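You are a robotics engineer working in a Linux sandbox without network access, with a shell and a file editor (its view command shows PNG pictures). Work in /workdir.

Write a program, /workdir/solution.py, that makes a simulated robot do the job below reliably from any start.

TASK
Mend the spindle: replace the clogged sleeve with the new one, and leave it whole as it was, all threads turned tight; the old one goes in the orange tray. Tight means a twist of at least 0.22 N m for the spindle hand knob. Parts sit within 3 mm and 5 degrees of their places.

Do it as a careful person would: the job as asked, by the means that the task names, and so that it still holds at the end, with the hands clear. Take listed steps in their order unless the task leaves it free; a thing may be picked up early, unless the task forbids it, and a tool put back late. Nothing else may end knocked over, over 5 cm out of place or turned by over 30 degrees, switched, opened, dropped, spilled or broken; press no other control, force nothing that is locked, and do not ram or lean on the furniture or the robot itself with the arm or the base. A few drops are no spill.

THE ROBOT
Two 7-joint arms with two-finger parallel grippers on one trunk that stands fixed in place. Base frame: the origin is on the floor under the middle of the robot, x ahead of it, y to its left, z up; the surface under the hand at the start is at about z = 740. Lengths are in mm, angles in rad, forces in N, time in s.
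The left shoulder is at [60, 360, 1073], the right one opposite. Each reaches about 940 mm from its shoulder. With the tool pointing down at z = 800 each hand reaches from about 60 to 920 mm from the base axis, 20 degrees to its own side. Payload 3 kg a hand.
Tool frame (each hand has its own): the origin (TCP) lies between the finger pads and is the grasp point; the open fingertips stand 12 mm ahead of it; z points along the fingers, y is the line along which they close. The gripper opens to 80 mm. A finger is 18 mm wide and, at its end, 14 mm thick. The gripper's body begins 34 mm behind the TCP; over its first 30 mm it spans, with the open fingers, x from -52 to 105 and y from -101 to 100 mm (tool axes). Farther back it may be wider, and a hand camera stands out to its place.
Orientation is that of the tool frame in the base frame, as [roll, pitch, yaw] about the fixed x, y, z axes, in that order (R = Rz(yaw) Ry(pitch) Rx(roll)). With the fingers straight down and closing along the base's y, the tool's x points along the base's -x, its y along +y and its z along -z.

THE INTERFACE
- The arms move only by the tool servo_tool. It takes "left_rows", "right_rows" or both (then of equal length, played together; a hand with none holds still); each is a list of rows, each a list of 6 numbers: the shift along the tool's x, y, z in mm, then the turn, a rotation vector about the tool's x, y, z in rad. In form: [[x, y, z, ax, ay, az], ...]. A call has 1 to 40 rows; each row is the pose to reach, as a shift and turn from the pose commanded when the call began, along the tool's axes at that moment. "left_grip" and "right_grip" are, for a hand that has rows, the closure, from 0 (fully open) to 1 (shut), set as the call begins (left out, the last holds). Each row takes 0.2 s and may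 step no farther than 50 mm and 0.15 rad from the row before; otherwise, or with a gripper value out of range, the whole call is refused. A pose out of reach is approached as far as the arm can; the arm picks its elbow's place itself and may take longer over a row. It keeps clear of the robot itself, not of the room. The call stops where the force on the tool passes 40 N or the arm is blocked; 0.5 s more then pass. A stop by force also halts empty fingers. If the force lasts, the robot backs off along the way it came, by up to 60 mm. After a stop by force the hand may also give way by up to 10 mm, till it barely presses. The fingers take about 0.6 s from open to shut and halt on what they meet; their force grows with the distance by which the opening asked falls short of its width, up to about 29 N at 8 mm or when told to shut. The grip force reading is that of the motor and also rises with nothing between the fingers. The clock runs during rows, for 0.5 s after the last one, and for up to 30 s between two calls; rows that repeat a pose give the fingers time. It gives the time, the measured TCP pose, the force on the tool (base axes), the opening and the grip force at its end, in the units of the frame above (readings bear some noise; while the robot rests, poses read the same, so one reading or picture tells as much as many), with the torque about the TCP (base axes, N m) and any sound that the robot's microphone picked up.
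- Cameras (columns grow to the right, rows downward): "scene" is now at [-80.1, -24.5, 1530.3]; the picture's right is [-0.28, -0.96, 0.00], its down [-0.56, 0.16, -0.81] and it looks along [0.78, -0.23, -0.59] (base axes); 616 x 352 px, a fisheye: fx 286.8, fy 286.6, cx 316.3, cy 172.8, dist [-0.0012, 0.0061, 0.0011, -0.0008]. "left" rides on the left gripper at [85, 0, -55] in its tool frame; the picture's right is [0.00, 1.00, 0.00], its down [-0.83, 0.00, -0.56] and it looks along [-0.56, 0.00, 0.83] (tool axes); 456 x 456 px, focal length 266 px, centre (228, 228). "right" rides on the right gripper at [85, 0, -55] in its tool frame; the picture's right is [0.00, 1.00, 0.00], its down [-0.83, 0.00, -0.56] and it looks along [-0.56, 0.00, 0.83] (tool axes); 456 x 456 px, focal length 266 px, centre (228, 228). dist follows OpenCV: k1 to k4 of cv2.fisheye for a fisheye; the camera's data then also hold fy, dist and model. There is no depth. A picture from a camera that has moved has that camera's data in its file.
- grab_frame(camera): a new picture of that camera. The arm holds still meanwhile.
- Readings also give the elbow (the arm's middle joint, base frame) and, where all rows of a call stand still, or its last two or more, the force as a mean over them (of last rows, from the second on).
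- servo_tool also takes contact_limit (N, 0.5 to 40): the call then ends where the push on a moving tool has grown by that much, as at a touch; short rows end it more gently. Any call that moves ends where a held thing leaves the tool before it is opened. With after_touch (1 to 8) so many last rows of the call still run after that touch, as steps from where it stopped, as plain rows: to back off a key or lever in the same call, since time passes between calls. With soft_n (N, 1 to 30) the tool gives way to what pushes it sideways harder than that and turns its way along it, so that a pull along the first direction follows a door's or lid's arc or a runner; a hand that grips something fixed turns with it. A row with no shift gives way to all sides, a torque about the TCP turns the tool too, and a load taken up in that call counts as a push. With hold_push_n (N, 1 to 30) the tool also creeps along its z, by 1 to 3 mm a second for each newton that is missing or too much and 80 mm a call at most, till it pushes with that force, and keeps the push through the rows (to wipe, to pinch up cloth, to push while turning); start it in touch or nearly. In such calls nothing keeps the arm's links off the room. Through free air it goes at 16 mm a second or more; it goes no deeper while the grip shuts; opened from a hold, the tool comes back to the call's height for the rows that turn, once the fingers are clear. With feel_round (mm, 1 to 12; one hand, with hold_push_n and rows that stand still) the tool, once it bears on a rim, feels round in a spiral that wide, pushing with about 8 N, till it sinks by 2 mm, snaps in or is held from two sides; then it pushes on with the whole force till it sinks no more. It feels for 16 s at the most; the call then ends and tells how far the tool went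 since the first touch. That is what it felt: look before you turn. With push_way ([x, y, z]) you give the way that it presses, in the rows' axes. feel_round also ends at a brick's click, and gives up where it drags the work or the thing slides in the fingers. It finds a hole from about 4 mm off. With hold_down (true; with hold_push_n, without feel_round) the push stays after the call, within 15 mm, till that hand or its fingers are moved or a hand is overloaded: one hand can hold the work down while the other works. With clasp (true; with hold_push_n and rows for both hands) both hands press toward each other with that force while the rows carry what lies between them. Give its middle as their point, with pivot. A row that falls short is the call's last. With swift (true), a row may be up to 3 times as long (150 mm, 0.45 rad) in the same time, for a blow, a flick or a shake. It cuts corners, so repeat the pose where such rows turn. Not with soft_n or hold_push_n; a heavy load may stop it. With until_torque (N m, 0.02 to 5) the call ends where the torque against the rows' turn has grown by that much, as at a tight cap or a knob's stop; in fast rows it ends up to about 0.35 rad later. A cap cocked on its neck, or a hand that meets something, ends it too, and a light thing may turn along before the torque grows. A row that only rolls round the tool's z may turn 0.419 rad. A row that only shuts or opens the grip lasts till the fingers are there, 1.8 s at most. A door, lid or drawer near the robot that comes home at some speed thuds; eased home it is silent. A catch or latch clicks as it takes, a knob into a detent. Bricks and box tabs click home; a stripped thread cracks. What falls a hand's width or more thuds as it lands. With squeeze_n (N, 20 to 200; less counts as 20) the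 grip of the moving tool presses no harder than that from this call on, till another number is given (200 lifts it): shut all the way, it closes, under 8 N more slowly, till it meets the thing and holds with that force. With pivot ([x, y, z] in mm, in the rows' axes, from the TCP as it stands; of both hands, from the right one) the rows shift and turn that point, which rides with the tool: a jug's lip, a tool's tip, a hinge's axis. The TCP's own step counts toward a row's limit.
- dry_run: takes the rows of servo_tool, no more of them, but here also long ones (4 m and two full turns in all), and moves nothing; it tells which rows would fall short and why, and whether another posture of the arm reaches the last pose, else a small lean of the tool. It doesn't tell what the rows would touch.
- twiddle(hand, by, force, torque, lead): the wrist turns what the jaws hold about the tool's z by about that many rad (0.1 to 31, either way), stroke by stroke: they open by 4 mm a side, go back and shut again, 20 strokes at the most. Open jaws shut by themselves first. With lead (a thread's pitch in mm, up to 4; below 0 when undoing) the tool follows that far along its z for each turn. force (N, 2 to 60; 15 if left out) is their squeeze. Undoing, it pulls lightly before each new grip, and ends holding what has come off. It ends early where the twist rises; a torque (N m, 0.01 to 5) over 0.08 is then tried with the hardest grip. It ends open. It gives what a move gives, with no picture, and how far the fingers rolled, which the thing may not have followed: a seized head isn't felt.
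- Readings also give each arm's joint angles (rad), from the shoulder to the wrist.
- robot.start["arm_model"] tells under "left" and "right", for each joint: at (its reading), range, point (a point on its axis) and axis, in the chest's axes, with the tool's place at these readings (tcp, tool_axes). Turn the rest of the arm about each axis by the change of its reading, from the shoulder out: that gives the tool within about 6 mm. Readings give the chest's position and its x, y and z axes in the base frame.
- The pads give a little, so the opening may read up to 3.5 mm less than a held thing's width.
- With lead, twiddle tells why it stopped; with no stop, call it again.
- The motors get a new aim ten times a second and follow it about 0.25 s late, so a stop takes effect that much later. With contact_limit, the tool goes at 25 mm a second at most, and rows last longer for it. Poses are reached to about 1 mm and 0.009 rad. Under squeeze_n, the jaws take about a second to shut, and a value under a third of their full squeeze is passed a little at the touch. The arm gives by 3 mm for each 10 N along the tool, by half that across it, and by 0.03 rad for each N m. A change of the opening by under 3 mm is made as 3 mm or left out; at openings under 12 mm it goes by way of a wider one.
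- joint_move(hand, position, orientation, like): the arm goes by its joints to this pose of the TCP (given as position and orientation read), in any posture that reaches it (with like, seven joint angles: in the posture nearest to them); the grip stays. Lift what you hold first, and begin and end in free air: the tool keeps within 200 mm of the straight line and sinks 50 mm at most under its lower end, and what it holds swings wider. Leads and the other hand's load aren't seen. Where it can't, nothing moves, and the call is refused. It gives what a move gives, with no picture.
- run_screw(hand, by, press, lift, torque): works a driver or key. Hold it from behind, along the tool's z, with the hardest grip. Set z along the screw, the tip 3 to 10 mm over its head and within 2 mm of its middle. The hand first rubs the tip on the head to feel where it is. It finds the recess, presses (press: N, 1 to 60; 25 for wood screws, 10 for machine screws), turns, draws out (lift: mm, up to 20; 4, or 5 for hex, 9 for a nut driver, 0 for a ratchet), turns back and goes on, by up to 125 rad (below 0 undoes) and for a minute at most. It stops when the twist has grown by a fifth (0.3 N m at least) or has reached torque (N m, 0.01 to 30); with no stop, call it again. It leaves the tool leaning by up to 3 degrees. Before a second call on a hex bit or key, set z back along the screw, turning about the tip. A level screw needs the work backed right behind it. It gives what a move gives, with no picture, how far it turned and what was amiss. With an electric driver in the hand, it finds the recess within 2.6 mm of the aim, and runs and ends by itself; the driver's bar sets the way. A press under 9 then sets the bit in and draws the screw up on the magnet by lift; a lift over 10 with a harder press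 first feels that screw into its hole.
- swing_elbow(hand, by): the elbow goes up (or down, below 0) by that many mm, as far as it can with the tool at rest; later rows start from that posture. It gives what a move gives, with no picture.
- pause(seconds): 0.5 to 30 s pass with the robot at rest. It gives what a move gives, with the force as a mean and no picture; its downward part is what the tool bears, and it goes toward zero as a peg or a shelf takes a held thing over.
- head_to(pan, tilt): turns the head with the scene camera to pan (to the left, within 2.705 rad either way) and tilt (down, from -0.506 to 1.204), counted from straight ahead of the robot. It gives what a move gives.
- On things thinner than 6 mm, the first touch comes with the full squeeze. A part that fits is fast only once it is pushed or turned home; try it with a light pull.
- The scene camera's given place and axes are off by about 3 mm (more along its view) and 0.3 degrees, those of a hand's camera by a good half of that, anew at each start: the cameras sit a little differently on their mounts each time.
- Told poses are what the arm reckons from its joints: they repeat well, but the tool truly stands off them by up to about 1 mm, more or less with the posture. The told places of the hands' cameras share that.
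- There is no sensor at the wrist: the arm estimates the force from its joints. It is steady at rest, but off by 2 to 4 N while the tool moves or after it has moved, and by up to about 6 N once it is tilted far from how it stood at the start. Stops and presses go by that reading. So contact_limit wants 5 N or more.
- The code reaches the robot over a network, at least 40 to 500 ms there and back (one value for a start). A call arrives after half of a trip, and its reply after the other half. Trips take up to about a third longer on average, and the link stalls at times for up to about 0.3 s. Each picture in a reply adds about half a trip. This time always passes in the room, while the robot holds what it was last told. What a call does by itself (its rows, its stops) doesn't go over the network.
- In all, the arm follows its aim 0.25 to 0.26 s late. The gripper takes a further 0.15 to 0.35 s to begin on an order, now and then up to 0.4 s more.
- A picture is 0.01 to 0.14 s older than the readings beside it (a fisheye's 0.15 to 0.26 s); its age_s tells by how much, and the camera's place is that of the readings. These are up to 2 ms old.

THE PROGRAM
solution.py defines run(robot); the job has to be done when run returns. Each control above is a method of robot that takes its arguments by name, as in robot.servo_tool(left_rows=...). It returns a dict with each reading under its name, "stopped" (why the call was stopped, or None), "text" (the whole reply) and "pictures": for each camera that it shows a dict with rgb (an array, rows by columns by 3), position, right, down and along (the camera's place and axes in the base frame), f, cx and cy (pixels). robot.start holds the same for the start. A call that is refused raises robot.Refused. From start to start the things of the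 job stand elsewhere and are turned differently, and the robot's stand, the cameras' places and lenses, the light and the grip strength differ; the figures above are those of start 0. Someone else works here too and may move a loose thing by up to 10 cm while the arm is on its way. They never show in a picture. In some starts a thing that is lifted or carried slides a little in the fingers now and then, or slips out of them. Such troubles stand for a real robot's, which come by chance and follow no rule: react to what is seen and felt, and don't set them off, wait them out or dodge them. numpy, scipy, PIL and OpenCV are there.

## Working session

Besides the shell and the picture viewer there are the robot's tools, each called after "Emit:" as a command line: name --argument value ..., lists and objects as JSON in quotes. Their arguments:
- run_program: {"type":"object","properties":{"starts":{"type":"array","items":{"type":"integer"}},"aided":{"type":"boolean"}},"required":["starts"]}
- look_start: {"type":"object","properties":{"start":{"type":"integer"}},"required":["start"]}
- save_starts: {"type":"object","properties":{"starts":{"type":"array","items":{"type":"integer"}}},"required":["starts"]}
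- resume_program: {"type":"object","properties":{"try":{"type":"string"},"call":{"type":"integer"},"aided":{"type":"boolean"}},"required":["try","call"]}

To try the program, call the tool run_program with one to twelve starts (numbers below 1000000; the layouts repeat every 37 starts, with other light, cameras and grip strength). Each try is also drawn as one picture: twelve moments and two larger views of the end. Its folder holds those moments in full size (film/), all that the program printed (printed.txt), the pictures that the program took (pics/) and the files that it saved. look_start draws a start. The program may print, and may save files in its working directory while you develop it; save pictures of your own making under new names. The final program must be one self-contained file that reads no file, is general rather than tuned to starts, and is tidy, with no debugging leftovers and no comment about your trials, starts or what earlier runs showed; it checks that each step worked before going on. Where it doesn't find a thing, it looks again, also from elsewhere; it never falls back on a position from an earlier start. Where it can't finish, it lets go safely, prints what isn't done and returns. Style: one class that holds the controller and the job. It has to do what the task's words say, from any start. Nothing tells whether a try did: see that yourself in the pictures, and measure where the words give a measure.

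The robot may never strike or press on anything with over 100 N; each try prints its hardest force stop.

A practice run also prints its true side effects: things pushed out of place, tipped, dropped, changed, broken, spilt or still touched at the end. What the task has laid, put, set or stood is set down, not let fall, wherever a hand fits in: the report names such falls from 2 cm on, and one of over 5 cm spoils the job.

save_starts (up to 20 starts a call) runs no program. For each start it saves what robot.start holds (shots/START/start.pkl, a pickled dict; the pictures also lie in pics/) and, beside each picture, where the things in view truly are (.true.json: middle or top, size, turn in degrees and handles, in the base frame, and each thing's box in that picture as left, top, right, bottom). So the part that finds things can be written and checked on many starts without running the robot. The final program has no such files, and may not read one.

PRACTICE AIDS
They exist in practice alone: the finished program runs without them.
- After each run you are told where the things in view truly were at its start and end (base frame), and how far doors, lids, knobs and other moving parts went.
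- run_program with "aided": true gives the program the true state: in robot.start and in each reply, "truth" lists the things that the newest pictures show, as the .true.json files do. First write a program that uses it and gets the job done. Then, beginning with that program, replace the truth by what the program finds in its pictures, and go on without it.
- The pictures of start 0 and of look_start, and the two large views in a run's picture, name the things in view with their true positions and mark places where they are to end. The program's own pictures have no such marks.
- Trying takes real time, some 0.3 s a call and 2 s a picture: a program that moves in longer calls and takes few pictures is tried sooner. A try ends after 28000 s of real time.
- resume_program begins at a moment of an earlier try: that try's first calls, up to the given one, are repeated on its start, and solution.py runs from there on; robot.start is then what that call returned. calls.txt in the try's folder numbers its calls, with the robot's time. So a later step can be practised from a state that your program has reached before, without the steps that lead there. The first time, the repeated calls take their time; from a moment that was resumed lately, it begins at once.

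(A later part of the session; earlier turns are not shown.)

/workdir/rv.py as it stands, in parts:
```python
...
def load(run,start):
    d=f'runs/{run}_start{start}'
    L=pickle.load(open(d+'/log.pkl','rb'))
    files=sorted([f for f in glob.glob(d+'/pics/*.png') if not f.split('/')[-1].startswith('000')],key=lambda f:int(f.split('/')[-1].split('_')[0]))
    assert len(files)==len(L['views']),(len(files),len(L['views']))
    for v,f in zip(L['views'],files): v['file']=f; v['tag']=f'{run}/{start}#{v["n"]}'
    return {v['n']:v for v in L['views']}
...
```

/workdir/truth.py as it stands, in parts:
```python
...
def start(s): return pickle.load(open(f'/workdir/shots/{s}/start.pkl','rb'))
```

```bash
cd /workdir && sed -n 1,500p src/b_job.py
```

```text
# ---------------------------------------------------------------- the job

class SpindleJob:
    """Controller and job. One hand works at a time while the other is parked.

    A step that goes wrong raises RuntimeError; things are then looked for anew and the step is
    redone. LookupError ends the job.
    """

    def __init__(self, robot):
        self.robot = robot
        self.now = robot.start
        self.hand = self.main = "left"  # the hand that moves, and the one that works at the spindle
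        self.aims = {hand: self.pose(hand) for hand in HANDS}
        self.mounts = {camera: np.eye(4) for camera in (*HANDS, "scene")}
        self.whites = {}
        self.places = {}
        self.stack = ["old sleeve", "flange", "collar", "knob"]  # what is on the spindle, from below
        self.held = self.grip = None  # the part in the hand, and its pose in the tool
        self.footing = np.eye(4)  # the frame within the held part on which it is to be set down
        self.least_width = self.pressed = 0.0
        self.free = self.mat = None  # for each cell of the grid, how far it lies inside these areas
        self.table = True
        self.tight_height = SEATS["knob"]

    # ------------------------------------------------------------ readings and moves

    def reading(self, name):
        return np.array(self.now[f"{self.hand}_{name}"], float)

    def pose(self, hand=None):
        hand = hand or self.hand
        turn = Rotation.from_euler("xyz", self.now[hand + "_orientation"]).as_rotvec()
        return frame(self.now[hand + "_position"], turn)

    def twist(self):
        """The tool's yaw, counted from the middle of the wrist's range."""
        parts = split_pose(self.hand, self.pose())
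        return parts[5] - middle_yaw(self.hand, parts[:3])

    def foot_height(self):
        """Height of the held part's foot over the table."""
        return (self.pose() @ self.grip @ self.footing)[2, 3] - TABLE

    def tool_for(self, spot):
        """The tool's pose with which the held part is set down on this spot."""
        return spot @ inverse(self.grip @ self.footing)

    def resting(self, spot):
        """How the held part comes to rest on this spot: set on the edge of its foot, it tips upright."""
        return spot if self.footing[2, 2] > 0.8 else spot @ inverse(self.footing)

    def call(self, control, **arguments):
        try:
            self.now = {**self.now, **getattr(self.robot, control)(**arguments)}
        except self.robot.Refused as refusal:
            raise RuntimeError(f"a call was refused: {refusal}") from refusal
        return self.now

    def servo(self, rows, opening=None, **options):
        """Play rows from the commanded pose and keep track of it. True unless the call was stopped."""
        options[self.hand + "_rows"] = np.array(rows, float).tolist()
        if opening is not None:
            options[self.hand + "_grip"] = 1 - opening / 80
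        stopped = self.call("servo_tool", **options)["stopped"]
        aim = self.aims[self.hand] @ frame(rows[-1][:3], rows[-1][3:])
        miss = as_row(inverse(aim) @ self.pose())
        give = 2.2 + 0.35 * np.linalg.norm(self.reading("force")) + self.pressed
        adrift = np.linalg.norm(miss[:3]) > give or np.linalg.norm(miss[3:]) > 0.05
        self.aims[self.hand] = self.pose() if stopped or adrift else aim
        if stopped:
            self.pressed = 0.0
        if self.held:
            if stopped:
                self.call("pause", seconds=0.8)
            if self.reading("grip_width") < self.least_width:
                name, self.held = self.held, None
                self.places[name] = self.pose() @ self.grip
                raise RuntimeError(f"the {name} left the fingers")
        return not stopped

    def glide(self, goal, step=35.0, opening=None, **options):
        """Move in a straight line. True unless something stopped the hand."""
        path = path_between(self.hand, self.aims[self.hand], goal, step)
        while path:
            back = inverse(self.aims[self.hand])
            rows = [as_row(back @ pose) for pose in path[:38]]
            rows = rows[:20] if max(np.linalg.norm(row[3:]) for row in rows) > 2.5 else rows
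            if not self.servo(rows, opening, **options):
                return False
            path = path[len(rows):] and path_between(self.hand, self.aims[self.hand], goal, step)
        return True

    def rise(self, height, step=12.0):
        return self.glide(within_reach(self.hand, raised(self.aims[self.hand], max(height, 0))), step)

    def settle(self, goal):
        """Go to a pose close by and correct what the arm misses it by."""
        self.glide(goal, 12)
        for _ in range(4):
            miss = as_row(inverse(goal) @ self.pose())
            if np.linalg.norm(miss[:3] * [1, 1, 0.6]) < 0.6 and np.linalg.norm(miss[3:5]) < 0.005:
                break
            self.aims[self.hand] = goal @ frame(0.7 * miss[:3], 0.7 * miss[3:])
            self.glide(goal, 12)

    def open_jaws(self, opening):
        self.held = None
        self.servo([np.zeros(6)], opening)

    def shut_jaws(self, name, exact=True):
        """Grip a part: a sleeve lightly, anything else with the full force."""
        asked, squeeze = (SLEEVE_PINCH, 20) if "sleeve" in name else (0.0, 200)
        self.servo([np.zeros(6)], asked, squeeze_n=squeeze)
        width = self.reading("grip_width")
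        self.least_width = (asked + min(width, GRIPS[name][2])) / 2
        if width < asked + 1 or exact and not -4.5 < width - GRIPS[name][2] < 3:
            raise RuntimeError(f"the jaws did not get the {name}")

    def press(self, depth):
        """Aim this far below the held part's place, so that the yielding arm bears down on it."""
        change, self.pressed = depth - self.pressed, max(depth, self.pressed)
        if change and self.glide(raised(self.aims[self.hand], -change), 4):
            self.pressed = depth

    def comes_free(self):
        """Pull lightly at the held part: one that is fast holds the hand back."""
        rest, height = self.aims[self.hand], self.pose()[2, 3]
        for lift in (2.5, 4.0, 5.5, 7.0):
            self.glide(raised(rest, lift), 3)
            if self.pose()[2, 3] > height + 1.8:
                return True
            if self.reading("force")[2] < -6:
                break
        self.glide(rest, 4)
        return False

    def cloud(self, without=(), hand=None):
        """Points on everything that a hand has to keep clear of."""
        things = {**self.places, "parked hand": parking_pose(other_hand(hand or self.hand))}
        return np.concatenate([apply(pose, CLOUDS[name]) for name, pose in things.items()
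                               if name != self.held and name not in without])

    def lift_elbow(self):
        """Keep the elbow at the top of its circle, where the planning expects it."""
        sag = arm_spheres(self.hand, self.pose())[0][-1, 2] - self.reading("elbow")[2]
        if sag > 25:
            self.call("swing_elbow", hand=self.hand, by=float(sag - 5))

    def travel(self, goal):
        """Move to a pose by the lowest way that keeps arm, hand and load clear of everything."""
        hand, start, cloud = self.hand, self.aims[self.hand], self.cloud()
        load = (self.held, self.grip) if self.held else None
        width = self.reading("grip_width") if load else 80
        ends = [(end[:3, 3], clearance(hand, end, cloud, width, load)[0]) for end in (start, goal)]

        def spare(pose):
            needed = min(30, *(gap + 0.25 * np.linalg.norm(pose[:3, 3] - end) for end, gap in ends))
            return clearance(hand, pose, cloud, width, load)[0] - needed + 3

        routes = []
        lowest = max(start[2, 3], goal[2, 3]) if load else max(min(start[2, 3], goal[2, 3]), TABLE + 95)
        for level in np.arange(min(lowest, 1160), 1161, 25):
            stops = [within_reach(hand, raised(end, max(0, level - end[2, 3]))) for end in (start, goal)]
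            stops = [start, *stops, goal]
            worst = min(spare(pose) for a, b in zip(stops, stops[1:]) for pose in path_between(hand, a, b, 15))
            routes.append((min(worst, 0), -level, stops))
            if worst >= 0:
                break
        stops = max(routes, key=lambda route: route[:2])[2]
        step, opening = (25, None) if load else (40, 80)
        for before, stop in zip(stops, stops[1:]):
            if not np.allclose(before, stop, atol=1e-3):
                self.lift_elbow()
                if not self.glide(stop, step, opening):
                    raise RuntimeError("the arm met something on its way")
        if np.linalg.norm(self.pose()[:3, 3] - goal[:3, 3]) > 10:
            raise RuntimeError("the arm fell short")

    def use(self, hand):
        if hand != self.hand:
            self.travel(parking_pose(self.hand))
            self.hand = hand

    # ------------------------------------------------------------ looking over the table

    def look(self, camera=None, at_load=False):
        """A new view, with the fingers blanked out, and the held part too unless it is wanted."""
        camera = camera or self.hand
        picture = self.call("grab_frame", camera=camera)["pictures"][camera]
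        if camera not in self.whites:
            self.whites[camera] = white_of(picture["rgb"])
        view = make_view(picture, self.whites[camera])
        view["pose"] = view["pose"] @ self.mounts[camera]
        view["open"][[0, -1]] = view["open"][:, [0, -1]] = 0
        if camera in HANDS:
            view["open"][-16:] = 0
            jaw = self.reading("grip_width") / 2
            for side in (-1, 1):
                pad = lattice([-9, 9], side * (jaw + np.array([1, 15])), [-10, 10])
                shank = np.r_[lattice([-11, 11], side * (jaw + np.array([4, 18])), [0]),
                              lattice([-14, 14], side * (jaw + np.array([5, 42])), [-45])]
                blank_out(view, apply(self.pose(), pad))
                blank_out(view, apply(self.pose(), shank))
            if self.held and not at_load:
                blank_out(view, apply(self.pose() @ self.grip, CLOUDS[self.held]))
        return view

    def bodies(self, without=()):
        return [(name, pose) for name, pose in self.places.items()
                if name in SHAPES and name != self.held and name not in without]

    def lookers(self):
        """The hands that are free to go and look, the moving one first."""
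        return [self.hand] if self.held else [self.hand, other_hand(self.hand)]

    def survey(self, stations):
        """Views of the table from high up by the hands, and one by the head."""
        views = []
        for hand in self.lookers():
            self.use(hand)
            for x, y, yaw in stations:
                self.travel(frame((x, y * HANDS[hand], 1130), (0, 0, yaw * HANDS[hand])) @ DOWN)
                views.append(self.look())
        self.travel(parking_pose(self.hand))
        self.call("head_to", pan=0.0, tilt=0.85)
        return views + [self.look("scene")]

    def views_of(self, point, height=170.0):
        """Two close views of a point on the table, some way apart."""
        options = []
        for hand in self.lookers():
            cloud = self.cloud(hand=hand)
            for level in (height, height + 80, min(height + 200, 400)):
                for yaw in np.arange(8) * np.pi / 4:
                    above = frame((*point[:2], TABLE + level), (0, 0, yaw)) @ DOWN
                    wanted = [above @ frame((0, side, 0)) for side in (-45, 45)]
                    pair = [within_reach(hand, pose) for pose in wanted]
                    rating = min(merit(hand, pose, cloud, 80) - 0.3 * np.linalg.norm(pose - ideal)
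                                 for pose, ideal in zip(pair, wanted))
                    options.append((rating - 0.1 * level + 8 * (hand == self.hand), hand, pair))
        _, hand, pair = max(options, key=lambda option: option[0])
        self.use(hand)
        views = []
        for pose in pair:
            self.travel(pose)
            views.append(self.look())
        return views

    def likely_places(self, name, views, count=1, allowed=True):
        """Where these views show the thing's colours, the likeliest place first."""
        yaws = {"tray": np.arange(36) * np.pi / 36, "leaflet": np.arange(120) * np.pi / 60}.get(name, [0.0])
        reach = np.min([grid_distance(shoulder(hand)) for hand in HANDS], 0)
        allowed = allowed & self.table & (reach < (1200 if name == "leaflet" else 960))
        if name in SEATS and "leaflet" in self.places:
            local = apply(inverse(self.places["leaflet"]), np.dstack([GRID, 0 * reach]))
            allowed &= (np.abs(local[..., 0]) > 215) | (local[..., 1] < -96) | (local[..., 1] > 400)
        least = {"stand": 0.35, "tray": 0.4, "leaflet": 0.24}.get(name, 0.08)
        return [pose for score, pose in match_pattern(views, PATTERNS[name], yaws, allowed, count)
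                if score > least]

    def candidates(self, name, last, count=1):
        """Yield places where the thing may be: first round where it was last, then all over the table."""
        views = self.views_of(last, 300)
        yield from self.likely_places(name, views, count, grid_distance(last) < 160)
        for stations in STATIONS:
            views += self.survey(stations)
            yield from self.likely_places(name, views, count)
        raise LookupError(f"the {name} was not found")

    def find_things(self):
        """Find the stand, the tray, the new sleeve and the leaflet, and the room on the table."""
        views = []
        for stations in STATIONS:
            views += self.survey(stations)
            for name in ("leaflet", "stand", "tray", "new sleeve"):
                for pose in self.likely_places(name, views):
                    self.places[name] = pose
            if len(self.places) == 4:
                break
        for name in ("stand", "tray"):
            if name not in self.places:
                raise LookupError(f"the {name} was not found")
        self.move_spindle(self.places["stand"])
        for view in views:
            for name in ("stand", "leaflet"):
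                if name in self.places:
                    blank_out(view, apply(self.places[name], CLOUDS[name]))
        level = np.dstack([GRID, np.full(GRID.shape[:2], TABLE)])
        mat, bare = (colour_share(views, colour, level)[0] for colour in ("mat", "white"))
        _, patches = cv2.connectedComponents((cv2.blur(mat + bare, (2, 2)) > 0.5).astype(np.uint8), None, 4)
        near = grid_distance(self.places["stand"][:3, 3]) < 200
        table = patches == np.argmax(np.bincount(patches[near], minlength=2)[1:]) + 1
        self.free, self.mat = (cv2.distanceTransform(area.astype(np.uint8), cv2.DIST_L2, 5) * GRID_STEP
                               for area in (table, table & (mat > bare)))
        outline = cv2.convexHull(cv2.findNonZero(table.astype(np.uint8)))
        self.table = cv2.fillConvexPoly(np.zeros(table.shape, np.uint8), outline, 1) > 0

    def search_tray(self):
        self.places["tray"] = next(self.candidates("tray", self.places["tray"][:3, 3]))

    def search_stand(self):
        stand = self.places["stand"]
        self.move_spindle(frame(next(self.candidates("stand", stand[:3, 3]))[:3, 3] - stand[:3, 3]) @ stand)

    def search_part(self, name):
        """Find a loose part anew and measure how it rests."""
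        last = middle_of(name, self.places.pop(name, self.places["stand"]))[:3, 3]
        if self.locate(name, last):
            return
        tried = [last]
        for place in self.candidates(name, last, 3):
            if min(np.linalg.norm((place[:3, 3] - point)[:2]) for point in tried) > 15:
                tried.append(place[:3, 3])
                if self.locate(name, tried[-1]):
                    return

    # ------------------------------------------------------------ measuring by eye

    def mount_doubt(self):
        """How far the moving hand's camera may be off: only that of the main hand has been measured."""
        return np.array([1, 1, 2, 0, 0, 0]) * (self.hand != self.main)

    def locate(self, name, point):
        """Fit a part, however it may rest, near a point. True if it is there."""
        views, others, trials = self.views_of(point), self.bodies([name]), []
        for rest in resting_poses(name):
            pose = frame((*point[:2], TABLE)) @ rest
            score, shift = slide_search(views, [(name, pose)], others, 22)
            trials.append((score, shift @ pose))
        fits, spin = [], 0.3 * (name == "knob")
        for _, pose in sorted(trials, key=lambda trial: -trial[0])[:6]:
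            agreed, motion, _ = fit_edges(views, [(name, pose)], others, middle_of(name, pose),
                                          (6, 6, 6, 0.2, 0.2, spin))
            floor = lowest_point(name, motion @ pose)
            fits.append((agreed - 0.04 * max(0, -2 - floor, floor - 16), raised(motion @ pose, max(0, -floor))))
        agreed, pose = max(fits, key=lambda fit: fit[0])
        taken = any(np.linalg.norm((middle_of(*other) - middle_of(name, pose))[:3, 3]) < 15 for other in others)
        if agreed < 0.5 or taken or name in ("knob", "collar") and not shows_colour(views, name, pose):
            return False
        if pose[2, 2] > 0.99 and pose[2, 3] < TABLE + 6:
            upright = frame((*pose[:2, 3], TABLE), (0, 0, np.arctan2(pose[1, 0], pose[0, 0])))
            rival, motion, _ = fit_edges(views, [(name, upright)], others, upright, (3, 3, 0, 0, 0, spin),
                                         self.mount_doubt())
            pose = motion @ upright if rival > agreed - 0.08 else pose
        self.places[name] = pose
        return True

    def sight_part(self, name, view):
        """Bring the known pose of a loose part up to date. Returns how far off it was."""
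        pose, others = self.places[name], self.bodies([name])
        turns = np.arange(-2, 2) * SIXTH / 4 if name == "knob" else [0.0]
        _, shift, turn = max(((*slide_search([view], [(name, pose @ yawed(turn))], others, 10), turn)
                              for turn in turns), key=lambda trial: trial[0])
        start = shift @ pose @ yawed(turn)
        loose = 0.0 if is_standing(pose) else 1.0
        freedom = (3, 3, 0.5 * loose, 0.02 * loose, 0.02 * loose, 0.2 * (name == "knob"))
        agreed, motion, _ = fit_edges([view], [(name, start)], others, middle_of(name, start), freedom,
                                      self.mount_doubt())
        if agreed < 0.42:
            raise RuntimeError(f"the {name} is not where it was")
        self.places[name] = motion @ start
        return np.linalg.norm(self.places[name][:3, 3] - pose[:3, 3])

    def move_spindle(self, stand):
        """Note the stand's pose; the parts on it follow."""
        motion = stand @ inverse(self.places["stand"])
        self.places["stand"] = stand
        for name in self.stack:
            known = self.places.get(name)
            self.places[name] = raised(stand, SEATS[name]) if known is None else motion @ known

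    def sight_spindle(self, view, reach=8, doubtful=None):
        """Bring the spindle's place up to date. Returns how far off it was.

        The knob and a doubtful part only count as hiding what lies under them.
        """
        before, sure, cover = self.places["stand"], [], []
        for name in ("stand", *self.stack):
            if name != self.held:
                (cover if name in ("knob", doubtful) else sure).append((name, self.places[name]))
        shift = slide_search([view], sure, cover, reach)[1]
        sure, cover = ([(name, shift @ pose) for name, pose in group] for group in (sure, cover))
        agreed, motion, _ = fit_edges([view], sure, cover, shift @ before, (3, 3, 0, 0, 0, 0))
        if agreed < 0.4:
            raise RuntimeError("the spindle is not where it was")
        self.move_spindle(motion @ shift @ before)
        return np.linalg.norm(self.places["stand"][:3, 3] - before[:3, 3])

    def sight_mounted(self, name, view, anywhere=False):
        """Measure a part on the spindle, near its known height or anywhere along the shaft.

        Returns its height over its seat, or None if it is not there.
        """
        stand, others = self.places["stand"], self.bodies([name])
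        heights = self.places[name][2, 3] - TABLE + np.array([-2, 0, 2])
        if anywhere:
            heights = np.arange(SEATS[name], entry_height(name) + 1, 2)
        sideways, spin, turns = (0.3, 0.3, np.arange(8) * SIXTH / 8) if name == "knob" else (1.5, 0.0, [0.0])
        pose = max((raised(stand, height) @ yawed(turn) for height in heights for turn in turns),
                   key=lambda start: slide_search([view], [(name, start)], others, 0)[0])
        agreed, motion, _ = fit_edges([view], [(name, pose)], others, pose, (sideways, sideways, 2, 0, 0, spin))
        pose = motion @ pose
        offset = pose[:3, 3] - stand[:3, 3]
        if agreed < 0.48 or np.hypot(*offset[:2]) > 2.5:
            return None
        self.places[name] = pose
        return offset[2] - SEATS[name]

    def sight_load(self, view, loose=False):
        """Fit the held part in the fingers. Returns the fit and the part's pose in the tool.

        It may have sunk; that it has also swung is believed only if this fits clearly better.
        """
        tool, fits = self.pose(), []
        level = frame(tool[:3, 3]) @ yawed(np.arctan2(tool[1, 1], tool[0, 1]) - np.pi / 2)
        for sunk, swing in [(0, None), (4, None), (8, None), (12, None),
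                            (0, 0), (3, 0.15), (3, -0.15), (3, 0.3), (3, -0.3)]:
            start = raised(level @ frame(turn=(0, swing or 0, 0)) @ inverse(level) @ tool @ self.grip, -sunk)
            stiff = swing is None and not loose
            freedom = (0.15, 0.3, 3, 0.002, 0.002, 0) if stiff else (2, 1, 3, 0.003, 0.1, 0)
            agreed, motion, _ = fit_edges([view], [(self.held, start)], [], level, freedom)
            fits.append((agreed + 0.14 * stiff - 0.003 * sunk, inverse(tool) @ motion @ start))
            if agreed > 0.66:
                break
        return max(fits, key=lambda fit: fit[0])

    def check_load(self):
        """Look whether the held part has slid in the fingers and allow for it. True if it has."""
        agreed, grip = self.sight_load(self.look(at_load=True))
        change = as_row(inverse(self.grip) @ grip)
        slid = agreed > 0.5 and (np.linalg.norm(change[:3]) > 1.0 or np.linalg.norm(change[3:]) > 0.035)
        if slid:
            self.grip = grip
        return slid

    def view_spindle(self, height, twist):
        """A view from straight above the spindle."""
        place = self.places["stand"][:3, 3]
        above = frame((*place[:2], TABLE + height), (0, 0, middle_yaw(self.hand, place) + twist)) @ DOWN
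        self.travel(within_reach(self.hand, above))
        return self.look()

    def find_spindle(self, doubtful=None):
        """Measure the spindle from above, looking for it if it has been moved."""
        for _ in range(4):
            view = self.view_spindle(220 if self.held else 190, 0.8)
            try:
                if self.sight_spindle(view, 20, doubtful) < 4:
                    return view
            except RuntimeError:
                hand = self.hand
                self.search_stand()
                self.use(hand)
        raise LookupError("the spindle could not be measured")

    def calibrate(self):
        """Choose the hand for the spindle; measure the spindle and that hand's camera from all round."""
        for _ in range(3):
            stand = self.places["stand"]
            ratings = {hand: min(merit(hand, frame((*stand[:2, 3], TABLE + height),
                                                   (0, 0, middle_yaw(hand, stand[:3, 3]))) @ DOWN,
                                       self.cloud(["stand", *self.stack], hand), 80) for height in (95, 150))
                       + 0.02 * HANDS[hand] * stand[1, 3] for hand in HANDS}
            self.main = max(ratings, key=ratings.get)
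            self.use(self.main)
            self.find_spindle()
            if np.linalg.norm(self.places["stand"][:3, 3] - stand[:3, 3]) < 30 and self.fit_mount(
                    [self.view_spindle(*place) for place in CALIBRATION]):
                return
        raise LookupError("the spindle could not be measured")

    def fit_mount(self, views):
        """Fit the spindle's place and the camera's mount to views from all round. True if they agree."""
        spindle = [(name, self.places[name]) for name in ("stand", *self.stack) if name != "knob"]
        shifts = np.concatenate([slide_search([view], spindle, [], 20)[1][:2, 3] for view in views[:4]])
        effects = np.concatenate([np.c_[np.eye(2), -view["pose"][:2, :2]] for view in views[:4]])
        guess = np.linalg.lstsq(effects, shifts, rcond=None)[0]
        stand, first = frame((*guess[:2], 0)) @ self.places["stand"], frame((*guess[2:], 0))
        views = [{**view, "pose": view["pose"] @ first} for view in views]
        stand = max((stand @ yawed(turn) for turn in np.arange(12) * SIXTH / 12), key=lambda pose: slide_search(
            views[:4], [("knob", raised(pose, SEATS["knob"]))], [], 1.2)[0])
        spindle = [(name, raised(stand, SEATS.get(name, 0))) for name in ("stand", *self.stack)]
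        agreed, motion, mount = fit_edges(views, spindle, [], stand, (3, 3, 0, 0, 0, 0.2),
                                          (2, 2, 2, 0.003, 0.003, 0.003))
        if agreed < 0.55:
            return False
        self.places.update({name: motion @ pose for name, pose in spindle})
        self.mounts[self.hand] = self.mounts[self.hand] @ first @ mount
        return True

    # ------------------------------------------------------------ choosing grips and places

    def best_grip(self, hand, name, pose, holds, without=()):
        """The best of these holds for a hand on a part, as (merit, part's pose in the tool, part's pose)."""
        cloud, opening = self.cloud([name, *without], hand), wide_for(name, pose)
        return max(((merit(hand, end @ way @ hold, cloud, opening) - 0.3 * (hold[2, 3] - holds[0][2, 3]),
                     inverse(way @ hold), end)
```

```bash
cd /workdir && sed -n 500,1030p src/b_job.py
```

```text
                     inverse(way @ hold), end)
                    for end, way in ways_round(name, pose, holds) for hold in holds), key=lambda option: option[0])

    def best_hand(self, name, holds):
        """The hand that can best take a loose part in one of these holds, as (merit, hand)."""
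        return max((self.best_grip(hand, name, self.places[name], holds)[0], hand) for hand in HANDS)

    def best_setting(self, hand, name, grip, seat, without=(), count=12):
        """The best turn in which to stand a part with this grip on a seat, as (merit, part's pose)."""
        cloud = self.cloud([name, *without], hand)
        poses = [seat @ yawed(turn) for turn in np.arange(count) * 2 * np.pi / count]
        return max(((merit(hand, pose @ inverse(grip), cloud, wide_for(name)), pose) for pose in poses),
                   key=lambda option: option[0])

    def best_spot(self, taker, holds):
        """Where on the table to stand the held part, so that `taker` can take it in one of these holds."""
        name, radius = self.held, SHAPES[self.held]["radius"]
        cells = np.argwhere(self.free[::2, ::2] > radius + 12) * 2
        spots, on_mat = GRID[tuple(cells.T)], self.mat[tuple(cells.T)] > radius + 8
        cloud = self.cloud(["parked hand"])
        room = cdist(spots, cloud[cloud[:, 2] < TABLE + 70, :2]).min(1) - radius
        away = np.linalg.norm(spots - self.places["stand"][:2, 3], axis=1)
        liking = (25 if name == "flange" else 10) * on_mat + 0.3 * np.minimum(room, 50) - 0.12 * away
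        liking += 2 * np.minimum(self.free[tuple(cells.T)] - radius - 30, 0)
        for hand in (self.hand, taker):
            reach = np.linalg.norm(spots - shoulder(hand)[:2], axis=1)
            liking -= np.where(reach > 880, np.inf, 0.15 * np.maximum(reach - 690, 0))
        if "sleeve" not in name:
            liking += 8 * np.clip(HANDS[self.main] * spots[:, 1] / 100, -1, 1)
        liking[(room < 22) | (away < 95 + radius)] = -np.inf
        liking[np.linalg.norm(spots - self.places["tray"][:2, 3], axis=1) < 80] = -np.inf
        if "leaflet" in self.places:
            liking[apply(inverse(self.places["leaflet"]), np.c_[spots, away])[:, 1] > -96] -= 60
        best, cloud = (-np.inf, None), self.cloud()
        for k in np.argsort(-liking):
            if liking[k] + 58 < best[0] or liking[k] == -np.inf:
                break
            turns = [frame((*spots[k], TABLE), (0, 0, turn)) for turn in np.arange(6) * SIXTH]
            options = sorted(((merit(self.hand, self.tool_for(spot), cloud, wide_for(name)), spot) for spot in turns),
                             key=lambda option: -option[0])
            for rating, spot in options[:6 if is_fallen(name, self.resting(turns[0])) else 1]:
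                if rating > 0 and rating + liking[k] > best[0]:
                    pose = self.resting(spot)
                    wanted = holds if is_standing(pose) else holds_for(name, pose)
                    rating = min(rating, self.best_grip(taker, name, pose, wanted)[0])
                    if rating > 0 and rating + liking[k] > best[0]:
                        best = (rating + liking[k], spot)
        if best[1] is None:
            raise RuntimeError(f"there is no room to stand the {name}")
        return best[1]

    def tray_setting(self, hand, grip):
        return self.best_setting(hand, "old sleeve", grip, raised(self.places["tray"], 4), ["tray"])

    def tray_plan(self):
        """The hand that puts the old sleeve in the tray, and the holds in which it can do so."""
        holds = LOOSE["old sleeve"][:5]
        ratings = {hand: [self.tray_setting(hand, inverse(hold))[0] for hold in holds] for hand in HANDS}
        hand = max(HANDS, key=lambda hand: ratings[hand][0] + 12 * (hand == self.main))
        least = min(20, max(ratings[hand]))
        return hand, [hold for hold, rating in zip(holds, ratings[hand]) if rating >= least]

    # ------------------------------------------------------------ taking and setting down

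    def grasp(self, hand, name, holds):
        """Go to a part on the spindle or the table, look at it from close by and grip it."""
        self.use(hand)
        mounted = name in self.stack
        spindle = ["stand", *self.stack] if mounted else []
        for _ in range(4):
            rating, grip, pose = self.best_grip(hand, name, self.places[name], holds, spindle)
            if rating < 0:
                raise RuntimeError(f"the {name} cannot be reached")
            self.places[name], way = pose, way_up(pose)
            above = max(30, TABLE + SHAFT_TOP + 25 - (pose @ inverse(grip))[2, 3]) if mounted else 55
            self.travel(within_reach(hand, frame(above * way) @ pose @ inverse(grip)))
            view = self.look()
            if (self.sight_spindle(view) if mounted else self.sight_part(name, view)) < 4:
                break
        if mounted and self.sight_mounted(name, view) is None:
            raise RuntimeError(f"the {name} is not on the spindle")
        pose = self.places[name]
        if mounted:
            pose = nearest_turn(pose, self.pose() @ grip, SIXTH if name == "knob" else 0.01)
            pose[:2, 3] = self.places["stand"][:2, 3]
        tool = pose @ inverse(grip)
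        self.glide(frame(min(above, 25) * way) @ tool, 12, wide_for(name, pose))
        self.glide(tool, 5, contact_limit=9)
        if np.linalg.norm(self.pose()[:3, 3] - tool[:3, 3]) > 3:
            raise RuntimeError(f"the fingers met something above the {name}")
        self.settle(tool)
        upright = mounted or is_standing(pose)
        self.shut_jaws(name, upright and holds is EXACT[name])
        self.measure_grip(name, upright)
        if holds is FALLEN.get(name):
            self.footing = footing(name, np.array([np.sin(RIGHTING), 0, -np.cos(RIGHTING)]) @ self.grip[:3, :3])
        else:
            self.footing = np.eye(4) if pose[2, 2] > 0.7 else footing(name, pose[2, :3])

    def measure_grip(self, name, upright):
        """Measure how a part that has just been gripped sits in the jaws."""
        tool = self.pose()
        grip = inverse(tool) @ self.places[name]
        grip[1, 3] -= apply(grip, [0, 0, GRIPS[name][0]])[1]
        self.held, self.grip = name, grip
        view = self.look(at_load=True)
        if upright:
            motion = fit_edges([view], [(name, tool @ grip)], self.bodies(), frame(tool[:3, 3]), (1, 1, 0, 0, 0, 0))[1]
            self.grip = inverse(tool) @ motion @ tool @ grip
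        else:
            self.grip = self.sight_load(view, True)[1]

    def take(self, hand, name, holds):
        """Grip a part and lift it clear of the spindle or the table."""
        self.grasp(hand, name, holds)
        lift = 25 * way_up(self.places[name])
        if name in self.stack:
            if name == "knob":
                self.unscrew()
            self.stack.remove(name)
            lift = (0, 0, SHAFT_TOP + 12 - self.foot_height())
        if not self.glide(frame(lift) @ self.aims[hand], 5):
            raise RuntimeError(f"the {name} does not come free")

    def hand_over(self):
        """Pass a part that is held by its foot to the other hand, which then has it by its top."""
        name, giver, taker = self.held, self.hand, other_hand(self.hand)
        self.travel(meeting_pose(giver, 150, 0, -np.pi / 2))
        self.check_load()
        slant = np.arctan2(-self.grip[0, 2], self.grip[2, 2])
        self.glide(meeting_pose(giver, 0, np.pi / 2 - slant, -np.pi / 2), 25)
        part, waiting = self.pose() @ self.grip, meeting_pose(taker, 120, np.pi / 2, 0)
        tool = nearest_turn(part, waiting @ inverse(EXACT[name][0]), SIXTH if name == "knob" else 0.01) @ EXACT[name][0]
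        self.hand, self.held = taker, None
        try:
            self.glide(waiting, opening=wide_for(name) + 10)
            self.glide(tool @ frame((0, 0, -30)), 15)
            self.glide(tool, 4, contact_limit=10)
            self.shut_jaws(name, False)
        except RuntimeError:
            self.withdraw(80)
            self.hand, self.held = giver, name
            raise
        grip, self.hand = inverse(self.pose()) @ part, giver
        self.withdraw(80)
        self.hand, self.held, self.grip, self.footing = taker, name, grip, np.eye(4)
        self.glide(meeting_pose(taker, 150, 0, 0), 25)
        self.grip = self.sight_load(self.look(at_load=True), True)[1]

    def withdraw(self, opening):
        """Open the jaws, draw back from the other hand and park."""
        self.open_jaws(opening)
        self.glide(self.aims[self.hand] @ frame((0, 0, -120)), 15)
        self.glide(parking_pose(self.hand))

    def let_go(self, pose):
        """Open the jaws, leaving the held part at this pose, and rise clear of it."""
        name = self.held
        self.open_jaws(wide_for(name))
        self.places[name] = pose
        self.rise(max(45, (TABLE + SHAFT_TOP + 25) * (name in self.stack) - self.pose()[2, 3]))

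    def set_down(self, spot):
        """Lower the held part from just above this spot and let go. False if something is in its way."""
        name, upright = self.held, self.footing[2, 2] > 0.999
        for _ in range(3):
            self.check_load()
            self.glide(raised(self.tool_for(spot), 12), 5, contact_limit=8)
            self.glide(raised(self.tool_for(spot), -1.5), 2, contact_limit=6)
            if self.foot_height() > spot[2, 3] - TABLE + 2.5:
                self.check_load()
            if self.foot_height() < spot[2, 3] - TABLE + (4 if upright else 12):
                self.let_go(self.resting(spot))
                if upright:
                    self.sight_part(name, self.look())
                else:
                    self.search_part(name)
                return True
            self.rise(15)
        return False

    def put_aside(self, taker, holds):
        """Set the held part on a free spot of the table."""
        name = self.held
        self.check_load()
        for _ in range(4):
            spot = self.best_spot(taker, holds)
            self.travel(raised(self.tool_for(spot), 30))
            around = apply(spot, ring(SHAPES[name]["radius"] + 6, 0, 24))
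            if covers(self.look(), ("mat", "white"), around, 0.5) and self.set_down(spot):
                return
            self.free[grid_distance(spot[:3, 3]) < 60] = 0
        raise RuntimeError(f"no free spot was found for the {name}")

    def put_in_tray(self):
        self.check_load()
        rating, pose = self.tray_setting(self.hand, self.grip)
        if rating < 0:
            raise RuntimeError("the tray is out of this hand's reach")
        self.travel(raised(self.tool_for(pose), 55))
        floor = apply(self.places["tray"], PATTERNS["tray"][0][2])
        if not covers(self.look(), ("orange",), floor, 0.7) or not self.set_down(pose):
            raise RuntimeError("the tray is not where it was")

    def in_tray(self, name):
        middle = apply(inverse(self.places["tray"]), middle_of(name, self.places[name])[:3, 3])
        return bool(np.all(np.abs(middle) < (45, 55, 38)))

    # ------------------------------------------------------------ work on the spindle

    def over_shaft(self, turn, height, trial=0):
        """Tool pose that holds the part upright on the spindle's axis, its foot at this height.

        Later trials lie on a spiral round the axis.
        """
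        aside = 0.45 * np.sqrt(trial) * np.array([np.cos(2.4 * trial), np.sin(2.4 * trial)])
        return frame((*(self.places["stand"][:2, 3] + aside), TABLE + height), (0, 0, turn)) @ inverse(self.grip)

    def line_up(self, turn, height):
        """Hold the part over the shaft, checking both by eye."""
        for _ in range(4):
            self.settle(self.over_shaft(turn, height))
            slid = self.check_load()
            if self.sight_spindle(self.look()) < 1.0 and not slid:
                break
        self.settle(self.over_shaft(turn, height))

    def bring_over_shaft(self, twist=None):
        """Carry the held part over the shaft. Returns the turn about the axis in which it is held."""
        self.check_load()
        stand = frame(self.places["stand"][:3, 3])
        pose = self.best_setting(self.hand, self.held, self.grip, raised(stand, SEATS[self.held]),
                                 ["stand", *self.stack], 24)[1]
        turn = np.arctan2(pose[1, 0], pose[0, 0])
        if twist is not None:
            turn += middle_yaw(self.hand, stand[:3, 3]) + twist - split_pose(self.hand, pose @ inverse(self.grip))[5]
        self.travel(self.over_shaft(turn, SHAFT_TOP + 25))
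        self.check_load()
        self.sight_spindle(self.look(), 14)
        self.line_up(turn, SHAFT_TOP + 5)
        return turn

    def lowest_foot(self):
        """How low the held part can be brought on the spindle."""
        return max(SEATS[self.held], SLEEVE_STOP - inverse(self.grip)[2, 3])

    def slip_on(self):
        """Put the held sleeve, flange or collar on the spindle, down to its seat.

        Where it catches on an edge, it is lifted a little and lowered again just beside.
        """
        name = self.held
        turn = self.bring_over_shaft()
        if "sleeve" in name:
            self.glide(self.over_shaft(turn, DRUM_TOP + 8), 4, contact_limit=8)
            self.line_up(turn, DRUM_TOP + 5)
        for trial in range(24):
            if trial:
                self.glide(self.over_shaft(turn, self.foot_height() + 2, trial), 3)
            self.glide(self.over_shaft(turn, self.lowest_foot() - 0.8, trial), 2, contact_limit=6 + trial / 3)
            if self.foot_height() > self.lowest_foot() + 2 and trial % 6 == 0:
                self.check_load()
            if self.foot_height() < self.lowest_foot() + 2:
                break
        else:
            raise RuntimeError(f"the {name} does not go on")
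        self.stack.append(name)
        self.glide(raised(self.pose(), 0.7))
        self.let_go(raised(self.places["stand"], SEATS[name]))
        view = self.look()
        self.sight_spindle(view, doubtful=name)
        if self.sight_mounted(name, view) is None or not self.is_seated(name):
            raise RuntimeError(f"the {name} is not on its seat")

    def is_seated(self, name):
        return name in self.stack and abs(self.places[name][2, 3] - TABLE - SEATS[name]) < 2.5

    def turn_knob(self, angle, step, **options):
        """Turn the held knob about the spindle's axis, following the thread. True unless stopped."""
        axis = frame((*self.places["stand"][:2, 3], 0))
        count = int(np.ceil(abs(angle) / step))
        for done in range(0, count, 40):
            aim, rows = self.aims[self.hand], []
            for part in np.arange(1, min(40, count - done) + 1) * angle / count:
                rise = part * PITCH / (2 * np.pi)
                if step > 0.15:
                    rows.append(np.array([0, 0, -rise, 0, 0, -part]))
                else:
                    goal = raised(axis @ yawed(part) @ inverse(axis) @ aim, rise)
                    rows.append(np.r_[(inverse(aim) @ goal)[:3, 3], part * aim[2, :3]])
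            if not self.servo(rows, **options):
                return False
        return True

    def regrip_knob(self, twist):
        """Let go of the knob on its thread, roll to about this twist and grip it again.

        Returns the knob's height over its seat.
        """
        self.places["knob"] = raised(self.places["stand"], self.foot_height())
        self.open_jaws(wide_for("knob"))
        angle = SIXTH * np.trunc((twist - self.twist()) / SIXTH + 0.04 * np.sign(twist))
        if angle:
            count = int(abs(angle) / 0.4) + 1
            self.servo([np.array([0, 0, 0, 0, 0, -angle * k / count]) for k in range(1, count + 1)])
        view = self.look()
        self.sight_spindle(view, 3)
        rise = self.sight_mounted("knob", view)
        if rise is None:
            raise RuntimeError("the knob is not on the shaft")
        knob = nearest_turn(self.places["knob"], self.pose() @ inverse(EXACT["knob"][0]), SIXTH)
        knob[:2, 3] = self.places["stand"][:2, 3]
        self.settle(knob @ EXACT["knob"][0])
        self.shut_jaws("knob")
        self.held, self.grip = "knob", inverse(self.pose()) @ knob
        return rise

    def unscrew(self):
        """Undo the held knob till it is off its thread. The first turn presses the stand down."""
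        if self.foot_height() < SHAFT_TOP - 3 or not self.comes_free():
            highest, idle = -np.inf, 0
            while idle < 3:
                rise = self.regrip_knob(-ROLL_RANGE)
                highest, idle = max(highest, rise), (idle + 1) * (rise < highest + 0.4)
                if rise < 0.7:
                    self.tight_height = SEATS["knob"] + rise
                    self.press(8)
                    self.turn_knob(SIXTH, 0.1)
                    self.press(0)
                self.turn_knob(ROLL_RANGE - self.twist(), 0.4)
                if rise > 4 and self.comes_free():
                    break
            else:
                raise RuntimeError("the knob does not come off")

    def start_thread(self):
        """Set the held knob on the shaft and turn it till its thread has caught."""
        for trial in range(6):
            turn = self.bring_over_shaft(ROLL_RANGE)
            self.glide(self.over_shaft(turn, SHAFT_TOP - 3.5, 2 * trial), 1.0, contact_limit=6)
            self.press(3)
            self.turn_knob(-2 * ROLL_RANGE, 0.14)
            self.press(0)
            if not self.comes_free():
                self.stack.append("knob")
                return
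            self.rise(20, 5)
        raise RuntimeError("the knob's thread does not catch")

    def tighten(self):
        """Run the held knob down its thread and twist it home."""
        lowest, idle = np.inf, 0
        while idle < 4:
            left = (self.regrip_knob(ROLL_RANGE) + SEATS["knob"] - self.tight_height) / PITCH * 2 * np.pi
            lowest, idle = min(lowest, left), (idle + 1) * (left > lowest - 1.5)
            quick = min(left - 3.5, self.twist() + ROLL_RANGE)
            if quick > 0.3:
                self.turn_knob(-quick, 0.4)
            while self.twist() + ROLL_RANGE > 0.8:
                if self.turn_knob(0.6 - ROLL_RANGE - self.twist(), 0.07, until_torque=0.4):
                    break
                if self.twist_home():
                    self.let_go(self.pose() @ self.grip)
                    return
        raise RuntimeError("the knob does not get tight")

    def twist_home(self):
        """Turn on in small steps while the twist grows. True once it is well over what is asked."""
        twists, tight = [], False
        self.press(7)
        for count in range(1, int((self.twist() + ROLL_RANGE) / 0.04)):
            self.turn_knob(-0.04, 0.1)
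            twists.append(self.reading("ft_torque")[2])
            tight = count >= 4 and np.mean(twists[-4:]) > 0.55
            if tight or count >= 7 and np.mean(twists[-4:]) < 0.25:
                break
        self.press(0)
        return tight

    # ------------------------------------------------------------ the steps

    def fetch(self, name, hand, holds):
        """Get a part into a hand in one of these holds.

        One that cannot be taken so where it lies is first stood on a better spot.
        """
        for _ in range(0 if name in self.stack else 4):
            pose = self.places[name]
            others = holds_for(name, pose)
            rating, helper = self.best_hand(name, others)
            if rating < 10 and is_fallen(name, pose):
                others = PINCHES[name]
                rating, helper = self.best_hand(name, others)
            if "sleeve" in name or is_standing(pose):
                if self.best_grip(hand, name, pose, holds)[0] > np.clip(rating - 10, 0, 25):
                    break
            self.take(helper, name, others)
            if is_upturned(name, pose):
                self.hand_over()
            self.put_aside(hand, holds)
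        self.take(hand, name, holds)

    def remove(self, name):
        if name in self.stack:
            self.take(self.main, name, EXACT[name])
            self.put_aside(self.main, EXACT[name])

    def scrap(self, name):
        hand, holds = self.tray_plan()
        if name in self.stack:
            self.take(self.main, name, EXACT[name])
            if hand != self.main:
                self.put_aside(hand, holds)
        if not self.held and not self.in_tray(name):
            self.fetch(name, hand, holds)
        if self.held:
            self.put_in_tray()

    def mount(self, name):
        if not self.is_seated(name):
            self.fetch(name, self.main, EXACT[name])
            self.slip_on()

    def fasten(self, name):
        if name in self.stack:
            self.grasp(self.main, name, EXACT[name])
            if self.comes_free():
                self.stack.remove(name)
                self.rise(20, 5)
        else:
            self.fetch(name, self.main, EXACT[name])
        if name not in self.stack:
            self.start_thread()
        self.tighten()
        view = self.find_spindle()
        if self.sight_mounted(name, view) is None or not self.is_seated(name):
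            raise RuntimeError("the knob is not down on the collar")

    def confirm_scrapped(self, name):
        self.search_tray()
        self.search_part(name)
        self.scrap(name)

    def back_off(self):
        """Let go of anything that is fast and rise clear of the spindle."""
        self.press(0)
        if self.held and (self.held in self.stack or not self.comes_free()):
            self.places[self.held] = self.pose() @ self.grip
            self.held = None
        if not self.held:
            self.open_jaws(min(80, self.reading("grip_width") + 20))
        clear = SHAFT_TOP + 25 - (self.foot_height() if self.held else self.pose()[2, 3] - TABLE)
        near = np.linalg.norm(self.pose()[:2, 3] - self.places["stand"][:2, 3]) < 60
        self.rise(max(clear * near, 30), 8)

    def recover(self, name):
        """Free the hand, then see anew where the spindle is, and whether the part is on it or where else."""
        stand = self.places["stand"]
        self.back_off()
        if self.held:
            if self.hand == self.main:
                self.find_spindle()
            self.put_aside(self.hand, LOOSE[name])
        last = self.places.get(name, stand)
        self.stack = [part for part in self.stack if part != name]
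        on_top = all(SEATS[part] < SEATS[name] for part in self.stack)
        if on_top:
            self.stack.append(name)
            self.places[name] = raised(self.places["stand"], SEATS[name])
        self.use(self.main)
        view = self.find_spindle(name)
        if on_top and self.sight_mounted(name, view, anywhere=True) is None:
            self.stack.remove(name)
        if name not in self.stack:
            self.places[name] = last
            self.search_part(name)
        if name == "old sleeve":
            self.search_tray()
        if np.linalg.norm(self.places["stand"][:3, 3] - stand[:3, 3]) > 30:
            self.calibrate()

    def attempt(self, step, name):
        for count in range(9):
            try:
                if count:
                    self.recover(name)
                return step(name)
            except RuntimeError as trouble:
                print(f"Trouble: {trouble}.")
        raise LookupError(f"the {name} could not be dealt with")

    def leave(self):
        """Set down what the hand still holds, and park."""
        try:
            if self.held:
                self.back_off()
            if self.held:
                self.put_aside(self.hand, LOOSE[self.held])
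        except RuntimeError as trouble:
            print(f"Trouble: {trouble}.")
        if self.held:
            depth, self.held = self.foot_height(), None
            self.glide(raised(self.aims[self.hand], -depth), 4, contact_limit=8)
        self.open_jaws(80)
        self.rise(1130 - self.pose()[2, 3], 25)
        self.glide(parking_pose(self.hand))

    def run(self):
        steps = [(self.remove, "knob"), (self.remove, "collar"), (self.remove, "flange"),
                 (self.scrap, "old sleeve"), (self.mount, "new sleeve"), (self.mount, "flange"),
                 (self.mount, "collar"), (self.fasten, "knob"), (self.confirm_scrapped, "old sleeve")]
        try:
            for self.hand in HANDS:
                self.leave()
            self.find_things()
            self.calibrate()
            self.search_part("new sleeve")
            while steps:
                self.attempt(*steps[0])
                del steps[0]
            self.travel(parking_pose(self.hand))
        except (LookupError, RuntimeError) as trouble:
            print(f"Stopping: {trouble}. Not done:",
                  ", ".join(f"{step.__name__.replace('_', ' ')} {name}" for step, name in steps) or "parking")
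            self.leave()
        else:
            print("The new sleeve is on, the knob is tight and the old sleeve is in the tray.")


def run(robot):
    SpindleJob(robot).run()
```

```bash
cd /workdir && ls; ls tries 2>/dev/null | tail -5; cat lg.sh; cat src/c_debug.py; python - <<'E'
import pickle,glob
p=sorted(glob.glob('shots/*/start.pkl'))[0]
s=pickle.load(open(p,'rb'))
m=s['arm_model']['right']
print(m if not isinstance(m,dict) else {k:v for k,v in m.items()})
E
```

```text
__pycache__
all.txt
arm.py
build.sh
core.py
data.py
dev.py
e1.py
e2.py
e3.py
e4.py
ed.py
geo.py
lg.sh
lib_explore.py
mont.py
o.txt
pics
qs.py
runs
rv.py
shots
solution.py
src
start0
t1.py
t10.py
t11.py
t12.py
t13.py
t14.py
t15.py
t16.py
t2.py
t20.py
t21.py
t22.py
t23.py
t24.py
t25.py
t26.py
t3.py
t4.py
t5.py
t6.py
t7.py
t8.py
t9.py
truth.py
v14.py
#!/bin/bash
# usage: lg.sh run start from-pattern [nlines] [fit]
f=runs/$1_start$2/log.txt
if [ -z "$5" ]; then awk -v p="$3" '$0~p{f=1} f' $f | grep -v "^ *fit \["; else awk -v p="$3" '$0~p{f=1} f' $f; fi | sed -e "s/{'[a-z]*_grip': 0.0} //" -e "s/'[a-z]*_grip'/g/" -e "s/'contact_limit'/cl/" -e 's/STOP stopped in row \([0-9]*\) ([a-z]* hand): the force on the tool changed.*/STOP\1 touch/' -e 's/^ *//' | grep -v -E "^> (sight_load|check_load|sight_spindle|sight_part|sight_seated)" | cut -c1-${W:-170} | head -${4:-60}


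import pickle as _pk, time as _time, traceback as _tb, functools as _ft
_TN={'stand':'sanding spindle stand','old sleeve':'clogged sleeve','new sleeve':'new sleeve','flange':'top flange','collar':'brass spacing collar','knob':'spindle hand knob','tray':'orange tray','leaflet':'spindle leaflet'}
_LOG=open('log.txt','w'); _D={'n':0,'depth':0,'job':None}; _VIEWS=[]; _CALLS=[]
np.set_printoptions(precision=2,suppress=True,linewidth=250)
def _w(*a): _LOG.write('  '*_D['depth']+' '.join(str(x) for x in a)+'\n'); _LOG.flush()
def _short(x):
    if isinstance(x,np.ndarray) and x.shape==(4,4): return 'T'+str(np.round(x[:3,3],1))+str(np.round(x[:3,2],3))
    if isinstance(x,dict): return 'view'
    if isinstance(x,np.ndarray) and x.size>20: return 'arr'
    if isinstance(x,list) and x and isinstance(x[0],np.ndarray): return '[%d holds]'%len(x)
    if isinstance(x,(tuple,list)): return '('+','.join(_short(y) for y in x[:4])+')'
    if isinstance(x,(float,np.floating)): return '%.2f'%x
    return str(x)
def _trace(name):
    f=getattr(SpindleJob,name)
    @_ft.wraps(f)
    def g(s,*a,**k):
        _w('>',name,*[_short(x) for x in a],k or ''); _D['depth']+=1
        try: r=f(s,*a,**k)
        except Exception as e:
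            _D['depth']-=1; _w('!',name,repr(e)); raise
        _D['depth']-=1
        if r is not None: _w('<',name,_short(r))
        return r
    setattr(SpindleJob,name,g)
for _n in [n for n in vars(SpindleJob) if not n.startswith('_') and n not in ('reading','pose','twist','call','servo','glide','cloud','look','bodies','best_grip','best_setting','tray_setting','lift_elbow','lookers','rise','lowest_foot','is_seated','candidates','press','over_shaft','foot_height','open_jaws','shut_jaws','attempt','use','move_spindle','run','settle','mount_doubt','resting','tool_for','xx')]: _trace(_n)
_call=SpindleJob.call
def _c(s,control,**a):
    _D['job']=s; r=_call(s,control,**a); _D['n']+=1; h=s.hand
    o={k:v for k,v in a.items() if not k.endswith('rows')}; rows=a.get(h+'_rows')
    known=('t:','left_','right_','chest','head pan','left joints','right joints','stops so far','stopped in')
    extra=' | '.join(l[:260] for l in r['text'].split('\n') if l and not l.startswith(known))
    if control!='grab_frame':
        _w('#%d t%.0f'%(_D['n'],r['t']),h[0],control if rows is None else '%dr'%len(rows),o or '',r[h+'_position'],'tw %.2f'%s.twist(),'F',r[h+'_force'],'Tz',r[h+'_ft_torque'][2],'w',r[h+'_grip_width'],r[h+'_finger_force'],('STOP '+r['stopped'][:120]) if r['stopped'] else '',extra)
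    _CALLS.append((_D['n'],h,r[h+'_joint angles'],r[h+'_position'],r[h+'_orientation'],r[h+'_elbow']))
    return r
SpindleJob.call=_c
_look=SpindleJob.look
def _l(s,camera=None,at_load=False):
    v=_look(s,camera,at_load); T={t['name']:t for t in s.now.get('truth',[])}
    msg=''
    for n,tn in _TN.items():
        if tn in T and n in SHAPES and (n in s.places or n==s.held):
            P=s.pose()@s.grip if n==s.held else s.places[n]; hh={'knob':13.5,'stand':60}.get(n,SHAPES[n]['height']/2)
            e=apply(P,[0,0,hh])-T[tn]['centre']
            if np.linalg.norm(e)>2 or n==s.held or T[tn].get('tilt') or n=='stand': msg+=' %s e%s tilt%s yaw%s;'%(n,np.round(e,1),T[tn].get('tilt'),T[tn].get('yaw'))
    _w('#%d look'%_D['n'],camera or s.hand,msg)
    _VIEWS.append(dict(n=_D['n'],cam=camera or s.hand,mount=s.mounts[camera or s.hand],tool=s.pose(),w=float(s.reading('grip_width')),places=dict(s.places),stack=list(s.stack),held=s.held,grip=s.grip,bias=None,truth=T,white=s.whites[camera or s.hand],at_load=at_load))
    return v
SpindleJob.look=_l
_fit=fit_edges
def fit_edges(views,bodies,others,pivot,freedom,*a,**k):
    r=_fit(views,bodies,others,pivot,freedom,*a,**k)
    _w('fit',[b[0] for b in bodies],'q %.2f'%r[0],as_row(inverse(pivot)@r[1]@pivot)*[1,1,1,57.3,57.3,57.3],(as_row(r[2])*[1,1,1,1e3,1e3,1e3]) if a and np.any(a[0]) else '')
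    return r
_run=run
def run(robot):
    t0=_time.process_time()
    try: _run(robot)
    except Exception as e:
        _w(_tb.format_exc()); print('FAILED',repr(e)[:200])
    print('cpu %.0f'%(_time.process_time()-t0))
    _pk.dump(dict(views=_VIEWS,calls=_CALLS,model=robot.start.get('arm_model')),open('log.pkl','wb'))
{'at': [0.57247, -0.28152, 0.14242, 2.26596, 0.04363, 1.15646, 0.69098], 'range': [[-2.86234, 2.86234], [-1.72788, 1.72788], [-2.86234, 2.86234], [0.10472, 3.03687], [-2.86234, 2.86234], [-0.57596, 3.12414], [-3.64774, 2.07694]], 'point': [[60.0, -360.0, 0.0], [60.0, -360.0, 0.0], [-13.8, -407.5, 303.6], [45.8, -355.2, 326.2], [339.7, -107.1, 246.4], [339.7, -107.1, 246.4], [407.3, -51.1, 139.3]], 'axis': [[0.0, 0.0, 1.0], [-0.5417, 0.8406, 0.0], [-0.2335, -0.1505, 0.9606], [-0.6508, 0.7582, -0.0394], [0.7043, 0.5836, -0.4042], [-0.6378, 0.7702, 0.0006], [-0.0017, -0.0007, -1.0]], 'slides': [False, False, False, False, False, False, False], 'tcp': [407.1, -51.1, 39.3], 'tool_axes': [[-1.0, -0.0007, 0.0017], [-0.0007, 1.0, -0.0007], [-0.0017, -0.0007, -1.0]]}
```

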